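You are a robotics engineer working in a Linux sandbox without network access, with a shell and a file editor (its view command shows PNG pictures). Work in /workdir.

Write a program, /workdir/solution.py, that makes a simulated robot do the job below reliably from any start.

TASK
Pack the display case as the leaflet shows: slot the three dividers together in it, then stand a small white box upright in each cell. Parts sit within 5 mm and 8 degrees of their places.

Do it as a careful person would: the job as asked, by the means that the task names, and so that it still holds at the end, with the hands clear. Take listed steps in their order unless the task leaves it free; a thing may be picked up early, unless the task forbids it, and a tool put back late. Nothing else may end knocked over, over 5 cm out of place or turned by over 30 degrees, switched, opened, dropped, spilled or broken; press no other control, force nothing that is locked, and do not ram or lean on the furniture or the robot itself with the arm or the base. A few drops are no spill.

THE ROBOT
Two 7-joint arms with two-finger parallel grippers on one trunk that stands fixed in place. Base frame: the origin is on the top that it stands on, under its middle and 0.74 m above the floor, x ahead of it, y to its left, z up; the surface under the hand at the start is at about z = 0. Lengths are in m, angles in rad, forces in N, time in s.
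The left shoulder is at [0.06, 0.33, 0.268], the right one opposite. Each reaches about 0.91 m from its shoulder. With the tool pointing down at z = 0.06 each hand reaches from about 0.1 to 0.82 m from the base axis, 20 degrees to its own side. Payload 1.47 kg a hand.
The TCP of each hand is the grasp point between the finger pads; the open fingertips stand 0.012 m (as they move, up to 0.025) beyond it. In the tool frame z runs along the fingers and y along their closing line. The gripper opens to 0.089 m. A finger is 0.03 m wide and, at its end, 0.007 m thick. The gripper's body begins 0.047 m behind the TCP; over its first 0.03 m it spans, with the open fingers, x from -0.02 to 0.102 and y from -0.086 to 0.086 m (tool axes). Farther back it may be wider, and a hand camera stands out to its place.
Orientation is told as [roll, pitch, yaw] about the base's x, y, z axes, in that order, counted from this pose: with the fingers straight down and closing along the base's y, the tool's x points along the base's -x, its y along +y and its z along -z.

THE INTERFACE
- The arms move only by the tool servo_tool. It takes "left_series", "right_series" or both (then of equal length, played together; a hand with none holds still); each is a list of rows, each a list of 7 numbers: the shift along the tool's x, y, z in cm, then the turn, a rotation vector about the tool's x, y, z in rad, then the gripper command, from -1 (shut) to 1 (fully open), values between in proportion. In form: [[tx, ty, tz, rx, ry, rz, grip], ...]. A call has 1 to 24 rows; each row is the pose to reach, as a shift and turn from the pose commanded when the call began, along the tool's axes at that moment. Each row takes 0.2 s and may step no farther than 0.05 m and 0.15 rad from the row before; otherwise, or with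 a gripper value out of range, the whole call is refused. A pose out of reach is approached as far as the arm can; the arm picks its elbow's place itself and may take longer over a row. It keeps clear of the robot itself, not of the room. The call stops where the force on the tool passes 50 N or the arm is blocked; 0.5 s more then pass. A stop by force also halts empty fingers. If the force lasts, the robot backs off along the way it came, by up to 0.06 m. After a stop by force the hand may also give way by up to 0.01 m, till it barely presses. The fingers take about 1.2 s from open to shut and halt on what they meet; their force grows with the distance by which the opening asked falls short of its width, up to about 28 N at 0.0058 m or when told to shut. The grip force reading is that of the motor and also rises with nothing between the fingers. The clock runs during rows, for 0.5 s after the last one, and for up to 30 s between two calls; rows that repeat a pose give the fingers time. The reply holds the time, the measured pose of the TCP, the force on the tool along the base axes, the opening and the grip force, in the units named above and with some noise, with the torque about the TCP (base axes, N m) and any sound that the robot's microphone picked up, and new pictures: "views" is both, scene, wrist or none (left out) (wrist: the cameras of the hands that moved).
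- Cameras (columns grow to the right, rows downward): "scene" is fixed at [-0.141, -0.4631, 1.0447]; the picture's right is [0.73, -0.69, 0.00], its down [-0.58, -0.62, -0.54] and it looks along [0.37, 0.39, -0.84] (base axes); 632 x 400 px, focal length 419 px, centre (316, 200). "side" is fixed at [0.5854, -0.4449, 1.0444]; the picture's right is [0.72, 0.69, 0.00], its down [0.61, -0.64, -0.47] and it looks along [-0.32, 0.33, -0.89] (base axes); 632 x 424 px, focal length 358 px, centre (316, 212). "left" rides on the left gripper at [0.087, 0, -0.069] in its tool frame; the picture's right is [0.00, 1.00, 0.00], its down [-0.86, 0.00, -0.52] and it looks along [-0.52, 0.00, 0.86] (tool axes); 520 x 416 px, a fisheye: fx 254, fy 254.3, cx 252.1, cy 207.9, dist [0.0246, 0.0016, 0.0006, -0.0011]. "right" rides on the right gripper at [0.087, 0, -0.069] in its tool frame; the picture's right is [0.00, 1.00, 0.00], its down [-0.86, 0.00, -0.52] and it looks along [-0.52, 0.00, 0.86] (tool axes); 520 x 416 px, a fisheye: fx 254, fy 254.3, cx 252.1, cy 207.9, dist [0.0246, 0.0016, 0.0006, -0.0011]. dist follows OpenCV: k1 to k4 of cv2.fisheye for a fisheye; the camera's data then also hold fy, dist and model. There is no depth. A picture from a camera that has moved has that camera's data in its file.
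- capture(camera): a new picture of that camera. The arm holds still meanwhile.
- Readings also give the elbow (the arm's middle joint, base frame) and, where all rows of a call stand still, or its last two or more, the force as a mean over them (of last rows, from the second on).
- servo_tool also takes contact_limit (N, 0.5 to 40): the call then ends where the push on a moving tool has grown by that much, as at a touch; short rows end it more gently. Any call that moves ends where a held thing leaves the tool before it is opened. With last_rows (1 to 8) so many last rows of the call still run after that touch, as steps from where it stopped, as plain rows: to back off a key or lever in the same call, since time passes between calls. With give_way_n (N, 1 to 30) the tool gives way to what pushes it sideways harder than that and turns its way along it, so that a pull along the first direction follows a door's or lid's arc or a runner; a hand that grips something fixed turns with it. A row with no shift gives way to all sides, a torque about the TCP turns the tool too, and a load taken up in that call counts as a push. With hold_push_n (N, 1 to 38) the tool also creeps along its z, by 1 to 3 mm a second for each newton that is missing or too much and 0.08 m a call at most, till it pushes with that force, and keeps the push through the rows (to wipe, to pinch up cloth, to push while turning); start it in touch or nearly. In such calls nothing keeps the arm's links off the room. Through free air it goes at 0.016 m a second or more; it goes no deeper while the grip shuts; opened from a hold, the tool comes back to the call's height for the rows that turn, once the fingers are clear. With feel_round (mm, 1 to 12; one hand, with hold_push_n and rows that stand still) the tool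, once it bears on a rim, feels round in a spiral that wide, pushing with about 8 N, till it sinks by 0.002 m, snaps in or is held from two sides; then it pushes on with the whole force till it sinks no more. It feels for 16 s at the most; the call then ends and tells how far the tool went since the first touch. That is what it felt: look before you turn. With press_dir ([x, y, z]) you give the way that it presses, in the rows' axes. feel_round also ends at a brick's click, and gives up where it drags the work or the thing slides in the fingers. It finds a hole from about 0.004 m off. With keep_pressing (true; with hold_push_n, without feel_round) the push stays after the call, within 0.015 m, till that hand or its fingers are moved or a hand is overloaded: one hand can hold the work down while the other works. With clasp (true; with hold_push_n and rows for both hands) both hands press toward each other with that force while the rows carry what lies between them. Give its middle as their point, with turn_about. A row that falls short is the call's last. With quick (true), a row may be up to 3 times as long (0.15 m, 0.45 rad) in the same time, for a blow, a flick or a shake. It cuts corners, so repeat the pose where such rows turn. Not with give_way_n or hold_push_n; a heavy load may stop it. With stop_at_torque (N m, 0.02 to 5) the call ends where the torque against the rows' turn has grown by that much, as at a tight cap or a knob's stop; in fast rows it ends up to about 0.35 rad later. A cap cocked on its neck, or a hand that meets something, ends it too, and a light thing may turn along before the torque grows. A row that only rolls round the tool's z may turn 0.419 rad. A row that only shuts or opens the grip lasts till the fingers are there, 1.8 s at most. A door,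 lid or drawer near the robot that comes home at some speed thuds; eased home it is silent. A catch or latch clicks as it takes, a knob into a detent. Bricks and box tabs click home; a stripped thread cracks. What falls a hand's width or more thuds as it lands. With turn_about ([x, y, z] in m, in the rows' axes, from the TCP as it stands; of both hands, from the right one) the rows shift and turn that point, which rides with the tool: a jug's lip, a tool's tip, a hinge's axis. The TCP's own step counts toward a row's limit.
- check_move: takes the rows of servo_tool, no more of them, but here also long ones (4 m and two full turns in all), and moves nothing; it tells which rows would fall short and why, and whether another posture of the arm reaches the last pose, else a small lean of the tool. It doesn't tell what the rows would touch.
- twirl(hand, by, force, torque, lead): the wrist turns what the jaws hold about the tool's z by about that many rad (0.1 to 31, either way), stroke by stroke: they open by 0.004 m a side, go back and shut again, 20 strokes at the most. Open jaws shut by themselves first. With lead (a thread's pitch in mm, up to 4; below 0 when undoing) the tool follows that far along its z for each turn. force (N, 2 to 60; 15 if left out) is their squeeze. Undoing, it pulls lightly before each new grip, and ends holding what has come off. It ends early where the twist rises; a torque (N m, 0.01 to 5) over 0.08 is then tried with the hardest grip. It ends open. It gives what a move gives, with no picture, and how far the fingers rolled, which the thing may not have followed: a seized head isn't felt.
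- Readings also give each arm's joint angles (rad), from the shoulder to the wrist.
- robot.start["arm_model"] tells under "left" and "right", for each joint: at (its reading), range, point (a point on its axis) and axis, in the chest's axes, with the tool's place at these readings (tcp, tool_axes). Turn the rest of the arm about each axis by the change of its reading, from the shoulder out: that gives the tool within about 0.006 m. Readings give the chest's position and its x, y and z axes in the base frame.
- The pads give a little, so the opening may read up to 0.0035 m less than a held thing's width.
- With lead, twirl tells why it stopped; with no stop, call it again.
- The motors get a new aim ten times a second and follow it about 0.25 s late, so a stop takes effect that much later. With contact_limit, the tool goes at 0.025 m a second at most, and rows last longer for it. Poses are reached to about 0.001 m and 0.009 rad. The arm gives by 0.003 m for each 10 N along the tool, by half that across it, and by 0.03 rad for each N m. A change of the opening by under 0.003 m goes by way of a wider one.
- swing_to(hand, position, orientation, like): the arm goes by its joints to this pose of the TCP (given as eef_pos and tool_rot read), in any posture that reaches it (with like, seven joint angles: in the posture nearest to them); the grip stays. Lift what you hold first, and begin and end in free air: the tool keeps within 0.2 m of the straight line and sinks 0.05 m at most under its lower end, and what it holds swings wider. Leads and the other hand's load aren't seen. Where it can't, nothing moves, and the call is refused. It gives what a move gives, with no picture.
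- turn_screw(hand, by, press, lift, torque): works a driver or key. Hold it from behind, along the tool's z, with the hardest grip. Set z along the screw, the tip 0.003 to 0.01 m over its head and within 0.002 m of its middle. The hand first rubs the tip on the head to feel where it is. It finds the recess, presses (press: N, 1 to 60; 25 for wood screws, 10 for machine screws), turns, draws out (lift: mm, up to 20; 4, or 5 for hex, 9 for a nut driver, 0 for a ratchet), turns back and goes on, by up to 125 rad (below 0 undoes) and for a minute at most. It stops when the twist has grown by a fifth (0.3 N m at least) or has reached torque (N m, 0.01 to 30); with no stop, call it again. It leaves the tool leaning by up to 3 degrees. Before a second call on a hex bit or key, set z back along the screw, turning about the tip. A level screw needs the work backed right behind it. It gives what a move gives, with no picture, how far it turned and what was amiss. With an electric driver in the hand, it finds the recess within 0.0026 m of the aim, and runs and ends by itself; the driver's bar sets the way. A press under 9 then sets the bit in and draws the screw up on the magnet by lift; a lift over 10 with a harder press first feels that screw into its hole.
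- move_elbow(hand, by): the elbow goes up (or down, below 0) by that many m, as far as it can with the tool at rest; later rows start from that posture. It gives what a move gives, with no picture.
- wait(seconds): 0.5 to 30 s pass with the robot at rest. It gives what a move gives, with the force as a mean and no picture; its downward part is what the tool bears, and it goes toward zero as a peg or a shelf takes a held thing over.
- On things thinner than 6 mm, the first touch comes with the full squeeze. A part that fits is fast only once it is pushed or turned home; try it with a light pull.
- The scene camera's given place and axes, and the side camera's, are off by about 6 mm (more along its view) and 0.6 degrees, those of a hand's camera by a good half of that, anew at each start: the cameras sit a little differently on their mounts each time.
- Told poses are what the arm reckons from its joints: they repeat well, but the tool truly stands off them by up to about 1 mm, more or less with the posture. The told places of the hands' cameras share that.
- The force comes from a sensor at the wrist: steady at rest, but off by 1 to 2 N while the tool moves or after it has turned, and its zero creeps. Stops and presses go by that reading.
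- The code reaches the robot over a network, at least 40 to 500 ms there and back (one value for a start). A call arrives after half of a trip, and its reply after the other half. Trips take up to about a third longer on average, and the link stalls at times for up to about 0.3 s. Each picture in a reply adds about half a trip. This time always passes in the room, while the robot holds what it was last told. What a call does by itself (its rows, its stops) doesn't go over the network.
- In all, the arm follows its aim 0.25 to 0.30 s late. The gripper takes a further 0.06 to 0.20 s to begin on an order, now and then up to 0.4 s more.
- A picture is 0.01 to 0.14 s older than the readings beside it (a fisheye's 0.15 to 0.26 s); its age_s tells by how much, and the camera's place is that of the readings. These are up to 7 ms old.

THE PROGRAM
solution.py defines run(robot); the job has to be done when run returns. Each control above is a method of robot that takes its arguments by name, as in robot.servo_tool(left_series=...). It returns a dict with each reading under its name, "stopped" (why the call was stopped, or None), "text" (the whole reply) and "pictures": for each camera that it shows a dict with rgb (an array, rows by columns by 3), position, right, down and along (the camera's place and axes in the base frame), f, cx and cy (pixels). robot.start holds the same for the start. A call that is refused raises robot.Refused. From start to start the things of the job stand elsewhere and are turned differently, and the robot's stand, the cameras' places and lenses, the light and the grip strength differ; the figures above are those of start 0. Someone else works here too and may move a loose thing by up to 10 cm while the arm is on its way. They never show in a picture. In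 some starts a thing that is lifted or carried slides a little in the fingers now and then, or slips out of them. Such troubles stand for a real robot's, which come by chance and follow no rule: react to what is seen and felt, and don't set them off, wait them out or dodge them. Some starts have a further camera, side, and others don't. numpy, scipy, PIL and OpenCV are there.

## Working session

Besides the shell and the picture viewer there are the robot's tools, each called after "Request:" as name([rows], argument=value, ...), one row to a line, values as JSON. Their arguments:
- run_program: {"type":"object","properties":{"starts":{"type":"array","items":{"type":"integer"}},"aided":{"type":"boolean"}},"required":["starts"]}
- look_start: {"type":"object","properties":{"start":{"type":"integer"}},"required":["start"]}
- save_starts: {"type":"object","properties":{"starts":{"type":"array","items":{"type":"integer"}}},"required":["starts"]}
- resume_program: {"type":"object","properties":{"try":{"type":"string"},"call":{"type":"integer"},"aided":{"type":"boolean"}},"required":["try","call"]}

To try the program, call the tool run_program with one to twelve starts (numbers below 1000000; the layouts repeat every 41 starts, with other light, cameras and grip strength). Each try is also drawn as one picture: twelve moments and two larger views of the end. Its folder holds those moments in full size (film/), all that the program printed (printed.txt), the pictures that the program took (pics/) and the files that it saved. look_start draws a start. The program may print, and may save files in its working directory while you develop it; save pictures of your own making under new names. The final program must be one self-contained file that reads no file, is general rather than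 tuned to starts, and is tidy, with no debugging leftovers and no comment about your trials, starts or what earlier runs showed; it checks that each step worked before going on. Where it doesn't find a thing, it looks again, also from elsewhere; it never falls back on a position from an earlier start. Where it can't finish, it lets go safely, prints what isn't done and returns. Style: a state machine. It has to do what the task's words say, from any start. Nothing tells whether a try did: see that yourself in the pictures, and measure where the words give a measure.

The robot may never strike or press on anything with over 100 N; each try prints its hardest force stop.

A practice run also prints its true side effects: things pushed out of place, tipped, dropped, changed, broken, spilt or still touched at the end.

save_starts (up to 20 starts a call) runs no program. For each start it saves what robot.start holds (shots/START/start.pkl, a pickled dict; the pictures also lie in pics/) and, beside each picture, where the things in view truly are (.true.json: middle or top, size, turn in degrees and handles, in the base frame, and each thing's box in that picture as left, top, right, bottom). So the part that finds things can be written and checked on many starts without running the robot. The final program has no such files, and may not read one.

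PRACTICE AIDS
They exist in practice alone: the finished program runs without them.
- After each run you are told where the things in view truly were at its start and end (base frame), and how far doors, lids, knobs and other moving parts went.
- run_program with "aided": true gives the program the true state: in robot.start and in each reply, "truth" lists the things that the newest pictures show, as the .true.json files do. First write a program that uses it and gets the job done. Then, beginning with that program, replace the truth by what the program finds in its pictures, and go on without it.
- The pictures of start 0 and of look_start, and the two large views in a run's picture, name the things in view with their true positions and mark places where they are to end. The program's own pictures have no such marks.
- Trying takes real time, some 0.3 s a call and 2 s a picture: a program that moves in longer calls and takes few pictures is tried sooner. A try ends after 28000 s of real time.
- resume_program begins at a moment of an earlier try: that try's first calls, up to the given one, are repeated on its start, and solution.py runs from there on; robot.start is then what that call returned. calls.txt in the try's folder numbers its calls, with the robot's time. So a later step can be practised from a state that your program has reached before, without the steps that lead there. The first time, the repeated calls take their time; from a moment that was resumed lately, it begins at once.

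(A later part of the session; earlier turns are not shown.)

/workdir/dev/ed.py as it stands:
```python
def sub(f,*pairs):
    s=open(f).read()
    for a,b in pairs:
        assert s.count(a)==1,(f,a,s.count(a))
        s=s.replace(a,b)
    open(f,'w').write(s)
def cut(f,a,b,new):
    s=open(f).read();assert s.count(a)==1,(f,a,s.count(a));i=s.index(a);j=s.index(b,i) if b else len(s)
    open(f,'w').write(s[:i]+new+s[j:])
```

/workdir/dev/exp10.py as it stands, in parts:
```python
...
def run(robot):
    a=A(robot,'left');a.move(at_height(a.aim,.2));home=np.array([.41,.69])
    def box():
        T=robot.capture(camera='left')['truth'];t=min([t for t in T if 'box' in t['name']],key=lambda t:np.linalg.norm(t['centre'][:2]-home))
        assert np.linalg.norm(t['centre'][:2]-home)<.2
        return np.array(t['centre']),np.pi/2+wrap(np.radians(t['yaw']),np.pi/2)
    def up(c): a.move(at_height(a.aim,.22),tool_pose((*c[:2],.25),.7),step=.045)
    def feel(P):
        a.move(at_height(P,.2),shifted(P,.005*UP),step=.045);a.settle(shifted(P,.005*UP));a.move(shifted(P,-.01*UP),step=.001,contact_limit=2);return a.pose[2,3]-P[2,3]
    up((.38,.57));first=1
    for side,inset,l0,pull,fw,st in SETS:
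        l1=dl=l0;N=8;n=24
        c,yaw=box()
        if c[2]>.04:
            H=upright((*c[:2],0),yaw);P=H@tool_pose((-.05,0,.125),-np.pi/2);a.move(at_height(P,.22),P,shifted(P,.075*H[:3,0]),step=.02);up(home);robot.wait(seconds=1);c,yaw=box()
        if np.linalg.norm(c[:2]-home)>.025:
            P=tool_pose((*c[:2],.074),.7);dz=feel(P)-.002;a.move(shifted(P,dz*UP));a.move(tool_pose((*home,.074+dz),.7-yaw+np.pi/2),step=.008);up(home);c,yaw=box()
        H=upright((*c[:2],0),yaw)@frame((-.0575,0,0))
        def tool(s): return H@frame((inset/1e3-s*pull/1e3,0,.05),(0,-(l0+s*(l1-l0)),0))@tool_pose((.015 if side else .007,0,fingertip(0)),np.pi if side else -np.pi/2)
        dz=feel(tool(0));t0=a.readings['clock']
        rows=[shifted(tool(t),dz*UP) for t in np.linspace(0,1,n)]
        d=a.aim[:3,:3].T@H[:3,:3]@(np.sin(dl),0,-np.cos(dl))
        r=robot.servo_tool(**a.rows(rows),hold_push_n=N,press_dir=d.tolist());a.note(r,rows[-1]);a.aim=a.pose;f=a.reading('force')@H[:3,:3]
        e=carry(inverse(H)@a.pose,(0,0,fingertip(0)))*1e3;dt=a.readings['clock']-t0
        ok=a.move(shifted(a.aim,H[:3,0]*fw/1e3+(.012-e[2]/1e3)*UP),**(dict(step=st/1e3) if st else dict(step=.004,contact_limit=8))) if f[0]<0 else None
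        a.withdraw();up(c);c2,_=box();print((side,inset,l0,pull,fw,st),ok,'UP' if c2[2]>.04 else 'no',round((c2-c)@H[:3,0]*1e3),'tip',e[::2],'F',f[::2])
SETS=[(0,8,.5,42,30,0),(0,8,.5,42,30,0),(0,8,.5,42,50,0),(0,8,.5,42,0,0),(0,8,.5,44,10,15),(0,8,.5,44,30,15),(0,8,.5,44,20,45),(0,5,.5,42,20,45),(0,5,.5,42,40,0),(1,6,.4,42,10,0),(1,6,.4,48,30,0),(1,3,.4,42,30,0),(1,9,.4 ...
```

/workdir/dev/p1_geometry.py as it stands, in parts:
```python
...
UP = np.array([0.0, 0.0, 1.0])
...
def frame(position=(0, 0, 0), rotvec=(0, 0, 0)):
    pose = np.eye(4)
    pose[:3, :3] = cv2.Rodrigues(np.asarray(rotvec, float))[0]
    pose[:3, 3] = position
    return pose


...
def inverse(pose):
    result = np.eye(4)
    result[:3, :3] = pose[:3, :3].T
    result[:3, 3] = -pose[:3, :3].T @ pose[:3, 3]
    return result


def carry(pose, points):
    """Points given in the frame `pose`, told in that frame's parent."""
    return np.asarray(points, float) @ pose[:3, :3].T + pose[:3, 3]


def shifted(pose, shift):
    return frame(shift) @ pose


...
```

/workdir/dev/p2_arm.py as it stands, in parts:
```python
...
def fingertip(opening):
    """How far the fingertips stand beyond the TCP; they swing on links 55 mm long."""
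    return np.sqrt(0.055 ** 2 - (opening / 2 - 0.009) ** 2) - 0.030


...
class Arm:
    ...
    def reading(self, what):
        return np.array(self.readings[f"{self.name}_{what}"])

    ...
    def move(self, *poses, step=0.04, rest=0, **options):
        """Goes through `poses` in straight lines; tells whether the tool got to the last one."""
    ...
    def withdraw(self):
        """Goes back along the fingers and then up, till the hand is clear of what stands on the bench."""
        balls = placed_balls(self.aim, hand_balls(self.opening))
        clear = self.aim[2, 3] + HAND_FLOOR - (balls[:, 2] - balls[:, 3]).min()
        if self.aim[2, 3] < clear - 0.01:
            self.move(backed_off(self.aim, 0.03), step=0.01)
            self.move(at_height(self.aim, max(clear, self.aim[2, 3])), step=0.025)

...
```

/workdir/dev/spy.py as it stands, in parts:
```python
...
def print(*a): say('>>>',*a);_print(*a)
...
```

Request:
resume_program(try="019_start122", call=127, aided=true)

```text
start 122: the program ran to its end; ended at 802 s after 265 calls; force stops 0; side effects: none; picture: runs/029_start122/film.png
truly, at the start (base frame, m): short divider middle [0.134, 0.571, 0.052], turned -60.0 degrees; long divider middle [0.187, 0.603, 0.052], turned -60.0 degrees; long divider middle [0.241, 0.634, 0.052], turned -60.0 degrees; small white box middle [0.176, 0.048, 0.058], turned 119.0 degrees; small white box middle [0.262, -0.143, 0.058], turned 143.0 degrees; small white box middle [0.291, 0.031, 0.058], turned -85.0 degrees; small white box middle [0.476, 0.041, 0.058], turned -69.0 degrees; small white box middle [0.444, 0.202, 0.058], turned 117.0 degrees; small white box middle [0.392, -0.162, 0.058], turned 119.0 degrees; divider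 stand middle [0.187, 0.603, 0.015], turned -60.0 degrees; display case middle [0.285, 0.25, 0.04], turned -90.0 degrees; leaflet middle [0.62, 0.356, 0.133], turned -87.0 degrees
truly, at the end (base frame, m): short divider middle [0.134, 0.571, 0.052], turned -60.0 degrees; long divider middle [0.187, 0.603, 0.052], turned -60.0 degrees; long divider middle [0.241, 0.634, 0.052], turned -60.0 degrees; small white box middle [0.432, 0.728, 0.024], turned 172.0 degrees; small white box middle [0.262, -0.143, 0.058], turned 143.0 degrees; small white box middle [0.291, 0.031, 0.058], turned -85.0 degrees; small white box middle [0.476, 0.041, 0.058], turned -69.0 degrees; small white box middle [0.444, 0.202, 0.058], turned 117.0 degrees; small white box middle [0.392, -0.162, 0.058], turned 119.0 degrees; divider stand middle [0.187, 0.603, 0.015], turned -60.0 degrees; masking tape middle [0.62, 0.82, 0.013], turned -90.0 degrees; leaflet middle [0.62, 0.356, 0.133], turned -87.0 degrees
(0, 8, 0.5, 42, 30, 0) True UP -20 tip [-23.4  47.7] F [-2.2  7.2]
(0, 8, 0.5, 42, 30, 0) None no -124 tip [-18.6  51.3] F [ 5.2 12.5]
(0, 8, 0.5, 42, 50, 0) True no 47 tip [-23.7  47. ] F [-1.9  6.3]
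(0, 8, 0.5, 42, 0, 0) True UP -42 tip [-24.  48.] F [-2.7  7.7]
(0, 8, 0.5, 44, 10, 15) True no 16 tip [-25.6  45.8] F [-2.6  7.1]
(0, 8, 0.5, 44, 30, 15) True UP -15 tip [-25.7  46.4] F [-2.5  6.8]
(0, 8, 0.5, 44, 20, 45) True UP -20 tip [-25.8  45.7] F [-1.5  5.8]
(0, 5, 0.5, 42, 20, 45) True UP -21 tip [-25.7  44.7] F [-2.1  5.5]
(0, 5, 0.5, 42, 40, 0) True no 23 tip [-24.9  42.1] F [-0.6  1.8]
(1, 6, 0.4, 42, 10, 0) None no -10 tip [-17.3  47.8] F [0.3 6.3]
(1, 6, 0.4, 48, 30, 0) False no -10 tip [-22.2  47.6] F [-0.1  8. ]
(1, 3, 0.4, 42, 30, 0) None no -11 tip [-18.6  48.2] F [0.5 9.8]
(1, 9, 0.4, 48, 10, 0) None no -11 tip [-18.2  47.9] F [0.4 8.5]
(1, 6, 0.4, 55, 20, 15) True no 51 tip [-30.5  46.4] F [-1.3  8.4]
```

```bash
cd /workdir/dev && cp exp10.py exp11.py && python - <<'EOF'
from ed import *
cut('exp11.py',"        ok=a.move(","        a.withdraw()","""        P0=a.aim;ok=None
        for k in range(9 if f[0]<0 else 0):
            if k: a.move(shifted(P0,k/10*(H[:3,0]*fw/1e3+(.012-e[2]/1e3)*UP)),step=st/1e3,contact_limit=8)
            T=robot.capture(camera='left')['truth'];t=min([t for t in T if 'box' in t['name']],key=lambda t:np.linalg.norm(t['centre'][:2]-home))
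            g=carry(inverse(H),t['centre'])*1e3;th=np.radians(abs(t['tilt']-90));hx=g[0]-62.7*np.cos(th+.41)
            q=carry(inverse(H)@a.pose,[(0,s*.007,fingertip(0)) for s in(-1,1)])*1e3;q=q[q[:,0].argmax()]-(hx,0,0);q=carry(frame(rotvec=(0,th,0)),q)
            print(f'[th {th:.2f} hx {hx:.0f} in {q[0]:.0f} h {q[2]:.1f}',(a.reading('force')@H[:3,:3])[::2],end='] ')
""")
cut('exp11.py','SETS=[',None,"SETS=[(0,8,.5,42,10,4),(0,8,.5,42,10,4),(0,8,.5,42,10,1),(0,8,.5,42,40,4)]\n")
EOF
cat p1_geometry.py p2_arm.py exp11.py > ../solution.py
```

```text
(no output)
```

Request:
resume_program(try="019_start122", call=127, aided=true)

```text
start 122: the program ran to its end; ended at 460 s after 137 calls; force stops 0; side effects: none; picture: runs/030_start122/film.png
truly, at the start (base frame, m): short divider middle [0.134, 0.571, 0.052], turned -60.0 degrees; long divider middle [0.187, 0.603, 0.052], turned -60.0 degrees; long divider middle [0.241, 0.634, 0.052], turned -60.0 degrees; small white box middle [0.176, 0.048, 0.058], turned 119.0 degrees; small white box middle [0.262, -0.143, 0.058], turned 143.0 degrees; small white box middle [0.291, 0.031, 0.058], turned -85.0 degrees; small white box middle [0.476, 0.041, 0.058], turned -69.0 degrees; small white box middle [0.444, 0.202, 0.058], turned 117.0 degrees; small white box middle [0.392, -0.162, 0.058], turned 119.0 degrees; divider stand middle [0.187, 0.603, 0.015], turned -60.0 degrees; display case middle [0.285, 0.25, 0.04], turned -90.0 degrees; leaflet middle [0.62, 0.356, 0.133], turned -87.0 degrees
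truly, at the end (base frame, m): short divider middle [0.134, 0.571, 0.052], turned -60.0 degrees; long divider middle [0.187, 0.603, 0.052], turned -60.0 degrees; long divider middle [0.241, 0.634, 0.052], turned -60.0 degrees; small white box middle [0.412, 0.702, 0.025], turned 179.0 degrees; small white box middle [0.262, -0.143, 0.058], turned 143.0 degrees; small white box middle [0.291, 0.031, 0.058], turned -85.0 degrees; small white box middle [0.476, 0.041, 0.058], turned -69.0 degrees; small white box middle [0.444, 0.202, 0.058], turned 117.0 degrees; small white box middle [0.392, -0.162, 0.058], turned 119.0 degrees; divider stand middle [0.187, 0.603, 0.015], turned -60.0 degrees; masking tape middle [0.62, 0.82, 0.013], turned -90.0 degrees; leaflet middle [0.62, 0.356, 0.133], turned -87.0 degrees
[th 0.77 hx 0 in 22 h 48.8 [-2.2  7.2]] [th 0.00 hx 10 in -26 h 43.5 [-0.1  0. ]] [th 0.00 hx 10 in -25 h 41.0 [0. 0.]] [th 0.00 hx 10 in -25 h 38.2 [-0.1  0.1]] [th 0.00 hx 10 in -23 h 35.0 [-0.  -0.5]] [th 0.00 hx 10 in -23 h 32.4 [-0.2  0.2]] [th 0.00 hx 10 in -21 h 29.0 [0.  0.4]] [th 0.00 hx 10 in -20 h 25.4 [-0.  -0.3]] [th 0.00 hx 10 in -19 h 21.9 [-0.2 -0.2]] (0, 8, 0.5, 42, 10, 4) None no 10 tip [-23.7  46.9] F [-2.2  7.2]
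[th 0.77 hx 1 in 22 h 49.2 [-2.7  7.7]] [th 0.82 hx 10 in 14 h 48.6 [-1.6  2.6]] [th 0.86 hx 16 in 11 h 49.8 [-0.8  1.6]] [th 0.02 hx 20 in -33 h 38.3 [-1.   1.3]] [th 0.00 hx 22 in -34 h 34.9 [ 0.3 -0.1]] [th 0.00 hx 22 in -34 h 31.8 [0.3 0.1]] [th 0.00 hx 22 in -32 h 28.7 [-0.  0.]] [th 0.00 hx 22 in -33 h 25.5 [-0.3 -0.2]] [th 0.00 hx 22 in -31 h 22.3 [0.1 0. ]] (0, 8, 0.5, 42, 10, 4) None no 22 tip [-23.1  47.2] F [-2.7  7.7]
[th 0.77 hx 0 in 22 h 49.2 [-1.8  7.4]] [th 0.79 hx 10 in 13 h 49.7 [-1.6  2.6]] [th 0.00 hx 12 in -27 h 40.2 [0.1 0.3]] [th 0.00 hx 12 in -26 h 38.2 [ 0.2 -0.5]] [th 0.00 hx 12 in -26 h 34.8 [0.2 0. ]] [th 0.00 hx 12 in -25 h 32.4 [ 0.1 -0.3]] [th 0.00 hx 12 in -24 h 28.7 [-0.4  0. ]] [th 0.00 hx 12 in -23 h 25.6 [0.2 0. ]] [th 0.00 hx 12 in -21 h 21.8 [ 0.1 -0.1]] (0, 8, 0.5, 42, 10, 1) None no 12 tip [-24.   47.4] F [-1.8  7.4]
[th 0.79 hx 2 in 21 h 49.1 [-2.   5.8]] [th 0.56 hx 10 in 4 h 50.0 [-1.2  3.5]] [th 0.00 hx 8 in -18 h 39.9 [-0.1 -0.2]] [th 0.00 hx 8 in -14 h 38.1 [-0.2  0. ]] [th 0.00 hx 8 in -10 h 34.3 [0.2 0. ]] [th 0.00 hx 8 in -6 h 32.0 [-0.1 -0.1]] [th 0.00 hx 8 in -2 h 28.5 [-0.1 -0.1]] [th 0.00 hx 12 in -2 h 25.4 [-0.2  0.2]] [th 0.00 hx 16 in -2 h 21.3 [0. 0.]] (0, 8, 0.5, 42, 40, 4) None no 16 tip [-24.2  46.5] F [-2.   5.8]
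```

```bash
cd /workdir/dev && cat p3_plan.py && cat t_dry.py
```

```text
# ------------------------------------------------------------------------------ planning

MAST = np.array([(0.03, 0, 0.085, 0.04), (0, 0, 0.03, 0.045), (-0.07, 0, 0.085, 0.04)]
                + [(*point, 0.024) for point in np.linspace((0, 0, 0.1), (-0.19, 0, 0.75), 20)])
CARRY_FLOOR = 0.145     # the lowest that a load's underside travels
# A long divider is held off its middle, where the fingers would land on the short one.
PICKING_OFFSETS = {"box": (0, -0.02, 0.02), "short divider": (0, 0.02), "long divider": (0.03, 0.05)}
TAKING_OFFSETS = {"short divider": (0, -0.03, 0.03, -0.055, 0.055), "long divider": (0.03, -0.03, 0.055, -0.055)}


@dataclass
class Transfer:
    """One way to take a part and put it somewhere."""
    arm: Arm
    part: Thing
    grasp: np.ndarray   # the tool's pose in the part's frame
    goal: np.ndarray    # the part's pose when put down
    cost: float
    packs: bool         # False if the part is only stood elsewhere

    @property
    def key(self):
        return self.arm, self.part, *self.grasp.round(3).flat, *self.goal.round(2).flat


class Bench:
    """What is known to stand on the bench, and the ways round it."""

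    def __init__(self, arms):
        self.arms = arms
        self.things = []
        self.stand = None

    def all(self, kind, packed=None):
        return [t for t in self.things if kind in t.kind and packed in (None, t.packed)]

    @property
    def case(self):
        return next(iter(self.all("case")), None)

    @property
    def packing(self):
        """The case and what is in it."""
        return [thing for thing in self.things if thing.packed or thing is self.case]

    def solids(self, skip=()):
        """The things in detail, with what holds the case and the dividers, and the arms."""
        def block(kind, owner, middle, size):
            return Thing(kind, at_height(owner, 0) @ frame(middle), size=size)

        case, (length, width, height) = self.case.pose, SIZES["case"]
        solids = [thing for thing in self.things if thing not in (*skip, self.case)]
        solids.append(block("lining", case, (0, 0, CARD / 2), (length - CARD, width - CARD, CARD)))
        for s in (-1, 1):
            for kind, inset in (("wall", CARD / 2), ("lining", 3 * CARD / 2)):
                solids += [block(kind, case, (s * (length - inset) / 2, 0, height / 2), (CARD / 2, width - inset, height)),
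                           block(kind, case, (0, s * (width - inset) / 2, height / 2), (length - inset, CARD / 2, height))]
            solids += [block("bracket", case, (s * (length / 2 + 0.004), 0, 0.015), (0.006, width + 0.012, 0.03)),
                       block("bracket", case, (s * (length / 2 + 0.016), 0, 0.002), (0.03, width + 0.012, 0.004))]
        if self.stand:
            solids.append(block("plate", self.stand.pose, (0, 0, STAND_FLOOR / 2), SIZES["plate"]))
            solids += [block("jaws", self.stand.pose, (x, y, 0.015), (0.024, 0.024, 0.03))
                       for x in (-0.055, 0.055) for _, y in STAND_SLOTS]
        return solids + [block("flange", frame(arm.shoulder), (0, 0, 0.006), (0.11, 0.11, 0.012)) for arm in self.arms]

    def room(self, balls, skip=()):
        """The least gap between the balls and the bench, its back board, the things and the mast."""
        points, radii = balls[:, :3], balls[:, 3]
        gaps = [points[:, 2]] + [thing.distance(points) for thing in self.things if thing not in skip]
        if self.case:
            gaps.append(self.case.middle[0] + BOARD_BEHIND_CASE - points[:, 0])
        return min([ball_gap(balls, MAST)] + [(gap - radii).min() for gap in gaps])

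    def leeway(self, arm, pose, joints, opening, other, load=None, skip=()):
        """The least gap round the arm, its hand and its load (balls in the tool frame); `other` is the other arm."""
        links = arm.link_balls(joints)
        hand = placed_balls(pose, hand_balls(opening))
        moving = np.r_[links[3:], hand]
        gap = min(self.room(moving, skip), ball_gap(moving, other) - 0.018, ball_gap(hand, links[:6]) - 0.014)
        if load is not None:
            load = placed_balls(pose, load)
            gap = min(gap, self.room(load, skip), ball_gap(load, np.r_[links, other]), load[:, 2].min() - 0.05)
        return gap

    def free_places(self, part):
        """Upright poses of `part` on the bench, clear of everything; the roomy and central ones first."""
        places = lattice(np.arange(0.22, 0.56, 0.04), np.arange(-0.48, 0.49, 0.04), np.arange(4) * np.pi / 4)
        poses = [upright((x, y, part.half[2]), yaw) for x, y, yaw in places]
        skins = np.array([carry(pose, part.skin()) for pose in poses])
        rooms = np.min([thing.distance(skins).min(axis=1) for thing in (*self.solids([part]), self.case)], axis=0)
        costs = np.hypot(places[:, 0] - 0.35, places[:, 1]) + 8 * np.maximum(0.09 - rooms, 0)
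        return [poses[k] for k in np.argsort(costs) if rooms[k] > 0.025]

    def ways(self, arm, start, end):
        """Paths from `start` to `end`, shortest first; each turns the hand the way its wrist allows."""
        a, b = start[:3, 3], end[:3, 3]
        headings = []
        for pose in (start, end):
            nominal = arm.azimuth(pose[:3, 3]) + arm.span_and_roll(pose)[1]
            headings.append(nominal + wrap(heading_of(pose) - nominal))
        tilts = [inverse(upright(pose[:3, 3], heading_of(pose))) @ pose for pose in (start, end)]
        z = (a[2] + b[2]) / 2
        vias = [[]] + [[(x, (a[1] + b[1]) / 2, z)] for x in (0.2, 0.27, 0.34, 0.41)]
        vias += [[(x, a[1], a[2]), (x, b[1], b[2])] for x in (0.27, 0.34, 0.41)]
        vias += [[(b[0], a[1], z)], [(a[0], b[1], z)]]
        for radius in (0.27, 0.34, 0.44):
            angles = np.linspace(arm.azimuth(a), arm.azimuth(b), 4)
            vias.append([(*(arm.shoulder[:2] + radius * np.array([np.cos(t), np.sin(t)])), z) for t in angles])
        for top in (max(a[2], b[2]), 0.36):
            vias.append([(*a[:2], max(a[2], top)), (*b[:2], max(b[2], top))])
        lines = [np.array([a, *via, b]) for via in vias]
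        lengths = [np.r_[0, np.cumsum(np.linalg.norm(np.diff(line, axis=0), axis=1) + 1e-6)] for line in lines]
        for line, length in sorted(zip(lines, lengths), key=lambda pair: pair[1][-1]):
            for window in ((0, 1), (0.3, 0.7), (0.5, 1), (0, 0.5)):
                turning = np.hypot(headings[1] - headings[0], apart(*tilts)[1]) / (window[1] - window[0])
                path = []
                for share in np.linspace(0, 1, 2 + int(max(length[-1] / 0.04, turning / 0.13)))[1:]:
                    position = [np.interp(share * length[-1], length, axis) for axis in line.T]
                    turned = np.interp(share, window, (0, 1))
                    path.append(upright(position, np.interp(turned, (0, 1), headings)) @ between(*tilts, turned))
                yield path

    def routes(self, arm, start, end, opening, load=None, skip=()):
        """The clear paths from `start` to `end`; those that pass something narrowly come last."""
        last, other = arm.elbow_up(end), arm.other.balls()
        if last is None:
            return
        at_start, at_end = (self.leeway(arm, pose, joints, opening, other, load, skip)
                            for pose, joints in ((start, arm.joints), (end, last)))
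        needed, wanted = np.minimum((0.005, 0.015), min(at_start, at_end) - 0.003)
        narrow = []
        for path in self.ways(arm, start, end) if at_end > 0 else ():
            joints, gap = arm.joints, np.inf
            for pose in path:
                joints = arm.solve(pose, joints)
                if joints is None or abs(joints[6]) > 3.0:
                    break
                gap = min(gap, self.leeway(arm, pose, joints, opening, other, load, skip))
                if gap < needed:
                    break
            else:
                if gap < wanted:
                    narrow.append((-gap, path))
                else:
                    yield path
        yield from (path for _, path in sorted(narrow, key=first_of))

    def column_cost(self, arm, part, grasp, pose, opening, skip):
        """What it costs to hold `part` at `pose` and straight above it, up to carrying height."""
        low = pose @ grasp
        high = lifted(part, pose) @ grasp
        cost = arm.strain(low) + arm.strain(high)
        if not np.isfinite(cost):
            return np.inf
        gap = np.inf
        for share in (0, 0.5, 1):
            tool = between(low, high, share)
            joints = arm.elbow_up(tool)
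            if joints is None:
                return np.inf
            gap = min(gap, self.leeway(arm, tool, joints, opening, arm.other.parked_balls, skip=skip))
        return cost + 3 * max(0, 1 - gap / 0.015) ** 2 if gap > 0 else np.inf

    def pickups(self, part, pose):
        """The (arm, grasp, cost) by which `part` can be lifted if it stands at `pose`, cheapest first."""
        options = [(arm, grasp, cost + self.column_cost(arm, part, grasp, pose, approach_opening(part), [part]))
                   for arm in self.arms for grasp, cost in grasps(part, PICKING_OFFSETS)]
        return sorted((option for option in options if np.isfinite(option[2])), key=lambda option: option[2])

    def cheapest_transfer(self, part, goal, pickups, barred):
        """The cheapest way to bring `part` to `goal`, either end first, or None."""
        packs = self.case.distance(goal[:3, 3]) < 0
        opening, skip = (2 * part.half[1], [part, *self.packing]) if packs else (approach_opening(part), [part])
        best, least = None, np.inf
        for (arm, grasp, cost), pose in itertools.product(pickups, (goal, turned_about(goal[:3, 3], np.pi * UP) @ goal)):
            option = Transfer(arm, part, grasp, pose, cost, packs)
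            if cost < least and option.key not in barred:
                option.cost += self.column_cost(arm, part, grasp, pose, opening, skip)
                if option.cost < least:
                    best, least = option, option.cost
        return best


def ball_gap(first, second):
    distances = np.linalg.norm(first[:, None, :3] - second[None, :, :3], axis=2)
    return (distances - first[:, None, 3] - second[None, :, 3]).min()


def lifted(part, pose):
    return at_height(pose, CARRY_FLOOR + np.abs(pose[2, :3]) @ part.half)


def load_balls(part, grasp):
    points = carry(inverse(grasp), part.skin())
    return np.c_[points, np.zeros(len(points))]


def approach_opening(part):
    return 2 * part.half[1] + 0.020


def width_in(part, grasp):
    return 2 * part.half[np.abs(grasp[:3, 1]).argmax()]


def quarter_turn(count):
    return frame(rotvec=(0, count * np.pi / 2, 0))


def pinch(part, end, offset, lean, edge=0, depth=0.030):
    """The tool's pose in the part's frame for a pinch on its top, or on the edge so many quarter turns on."""
    beyond = fingertip(2 * part.half[1]) * np.cos(lean) + FINGER_WIDTH / 2 * abs(np.sin(lean))
    position = (offset - 0.012 * np.sin(lean), 0, part.half[0 if edge % 2 else 2] - depth + beyond)
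    return quarter_turn(edge) @ upright((0, 0, 0), end) @ tool_pose(position, 0, lean)


def grasps(part, offsets):
    """Pinches on the top of `part`, with their costs; the first of the offsets is the best."""
    for end, offset, lean in itertools.product((0, np.pi), offsets[part.kind], (0, 0.2, -0.2, 0.4, -0.4)):
        grasp = pinch(part, end, offset, lean, depth=0.022 if part.kind == "box" else 0.030)
        yield grasp, 2.5 * abs(lean) + 1.2 * (offset != offsets[part.kind][0])


def suits_packing(part, grasp):
    """Whether a divider can be lowered into the case in this grasp."""
    x, _, z = carry(grasp, (0, 0, fingertip(2 * part.half[1])))
    least = 0.02 if part.kind == "long divider" else 0
    return slant_of(grasp) < 0.5 and least <= abs(x) < part.half[0] - 0.025 and 0.007 < part.half[2] - z < 0.042


def view_pose(target, heading, lean, distance):
    """The tool pose from which the hand's camera sees `target` clear of the fingers."""
    pose = tool_pose(target, heading, lean)
    return pose @ frame(-CAMERA_PLACE - distance * np.array([-np.sin(0.28), 0, np.cos(0.28)]))

from vt import *
import pickle
exec(open('p5_job.py').read())
res=pickle.load(open('/workdir/data/fits.pkl','rb'))
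class Fake:
    start=FR.start
    class Refused(Exception): pass
    def put(s,a,P,q,w=None):
        ang=Rotation.from_matrix((P@FINGERS_DOWN@HALF_TURN)[:3,:3]).as_euler('xyz')
        r={a.name+'_eef_pos':P[:3,3],a.name+'_tool_rot':ang,a.name+'_joint angles':q,'stopped':None}
        if w is not None: r[a.name+'_width']=w
        return r
    def follow(s,a,rows):
        q=a.joints;P=a.pose;prev=a.aim
        for r in rows:
            T=a.aim@frame(np.array(r[:3])/100,r[3:6]);q2=a.solve(T,q)
            if q2 is None: return P,q,False
            q,P=q2,T
        return P,q,True
    def servo_tool(s,**k):
        out={}
        for a in J.arms:
            rows=k.get(a.name+'_series')
            if not rows: continue
            assert len(rows)<=24
            R=[np.eye(4)]+[frame(np.array(r[:3])/100,r[3:6]) for r in rows]
            for x,y in zip(R,R[1:]): d,t=apart(x,y);assert d<=.05 and t<=.15,(d,t)
            if TAG[-1]=='set_down' and 'contact_limit' in k:
                rows=[r for r in rows if (a.aim@frame(np.array(r[:3])/100)@inverse(a.hold.grasp))[2,3]>.056] or rows[:1];out['stopped']='x' if len(rows)<24 else None
            st=out.get('stopped');P,q,ok=s.follow(a,rows);w=(rows[-1][6]+1)/2*FULL_OPENING
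            if w==0 and (a.hold or (TAG[-1] in('seize','hand_over'))): w=a.hold.width if a.hold else width_in(J.part,inverse(J.part.pose)@P)
            out.update(s.put(a,P,q,w))
            out['stopped']=st
            if not ok: TAG.append('SHORT')
            if TAG[-1] in('tip_up','drag') and k.get('contact_limit')==2: out.update(s.put(a,*s.follow(a,rows[:8])[:2],0));out['stopped']='x'
        return out
    def check_move(s,**k):
        for a in J.arms:
            if a.name+'_series' in k: return {'text':'' if s.follow(a,k[a.name+'_series'])[2] else 'fall short'}
    def swing_to(s,hand,position,orientation,like):
        a=[a for a in J.arms if a.name==hand][0];return s.put(a,a.skeleton(np.array(like))[2],np.array(like))
class FV: pass
def look(a): TAG.append('.');v=FV();v.tool=a.pose;return v
Arm.look=look;Hold.watch=lambda s,v:None
class FF:
    def search(s): return J.part.pose,1
    def refine(s,p): return J.part.pose,1
Job.finder=lambda s,p,v:FF();Job.remeasure_neighbours=lambda s,v:False
_t=Job.travel
def tr(s,a,e):
    r=_t(s,a,e)
    if not r and TAG[0]!='' and [t for t in TAG if len(t)>2][-1]!='examine': 
        TAG.insert(-1,'x')
        if len(sys.argv)>2:
            q=a.elbow_up(e);h=a.hold;B=s.bench
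            print('  fail',TAG[-1],a.name,e[:3,3],'head %.1f slant %.1f'%(heading_of(e),slant_of(e)),np.array(a.span_and_roll(e)),q,end=' ')
            if q is not None:
                hand=placed_balls(e,hand_balls(h.width if h else max(a.opening,a.asked_opening)));L=a.link_balls(q);m=np.r_[L[3:],hand]
                print('room %.3f other %.3f self %.3f'%(B.room(m,[h.part] if h else []),ball_gap(m,a.other.balls())-.018,ball_gap(hand,L[:6])-.014),end=' ')
                if h: l=placed_balls(e,load_balls(h.part,h.grasp));print('load %.3f %.3f'%(B.room(l,[h.part]),ball_gap(l,np.r_[L,a.other.balls()])),end='')
            print()
            if q is not None and np.isfinite(a.strain(e)):
                W=[]
                for path in list(B.ways(a,a.aim,e))[::5]:
                    q=a.joints
                    for i,P in enumerate(path):
                        q0=q;q=a.solve(P,q)
                        if q is None: W.append(f'ik{i}/{len(path)}{q0.round(1)}');break
                        if abs(q[6])>3: W.append('roll');break
                        g=B.leeway(a,P,q,.089,a.other.balls(),h and load_balls(h.part,h.grasp),[h.part] if h else [])
                        if g<.005:
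                            hand=placed_balls(P,hand_balls(.089));L=a.link_balls(q);m=np.r_[L[3:],hand]
                            W.append(f'gap{i}/{len(path)} {P[:3,3]} room {B.room(m):.3f} oth {ball_gap(m,a.other.balls())-.018:.3f} self {ball_gap(hand,L[:6])-.014:.3f} q{q.round(1)}');break
                print('     ',a.joints,*W,sep='\n')
    return r
Job.travel=tr
for o in [o for o in falls() if o['n']==6][int(sys.argv[1])::2]:
    key=(o['s'],o['i']);B=mkbench(o);F=[v for k,v in res.items() if k[0]==o['s'] and k[1]<o['i']]
    if len(sys.argv)>2 and f'{key[0]}.{key[1]}' not in sys.argv: continue
    J=Job(Fake());J.calibrated=True
    J.bench.things=[t for t in B.things if not(t.packed and any(np.linalg.norm(t.middle-f.middle)<.02 for f in F))];J.bench.stand=B.stand
    J.part=p=Thing(res[key].kind,res[key].pose,astray=True);J.bench.things.append(p);TAG=['-'];t0=time.time()
    J.place=[q for q in J.places if q.kind==p.kind][0];J.put_off.add(p)
    for a in J.arms: a.swing(a.parking)
    st=J.examine
    for _ in range(25):
        TAG.append(st.__name__)
        try: st=st()
        except Setback as e: TAG.append(f'[{e}]');break
        if TAG[-1]=='regrasp' and st==J.bring: TAG.append('(%.2f %.2f c%.1f t%.1f)'%(*J.transfer.goal[:2,3],J.transfer.cost,tilt_of(J.transfer.goal)));TAG.append('bri')
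        if st==J.judge: st=J.rescue if tilt_of(p.pose)>.1 or p.middle[2]>.063 or J.bench.case.distance(p.middle)<0 or p.kind!='box' else J.finish
        if st in(J.align,J.finish): break
    print(*key,p.kind[:3],' '.join(TAG[2:]).replace(' .','.'),'%.0fs'%(time.time()-t0),flush=True)
```

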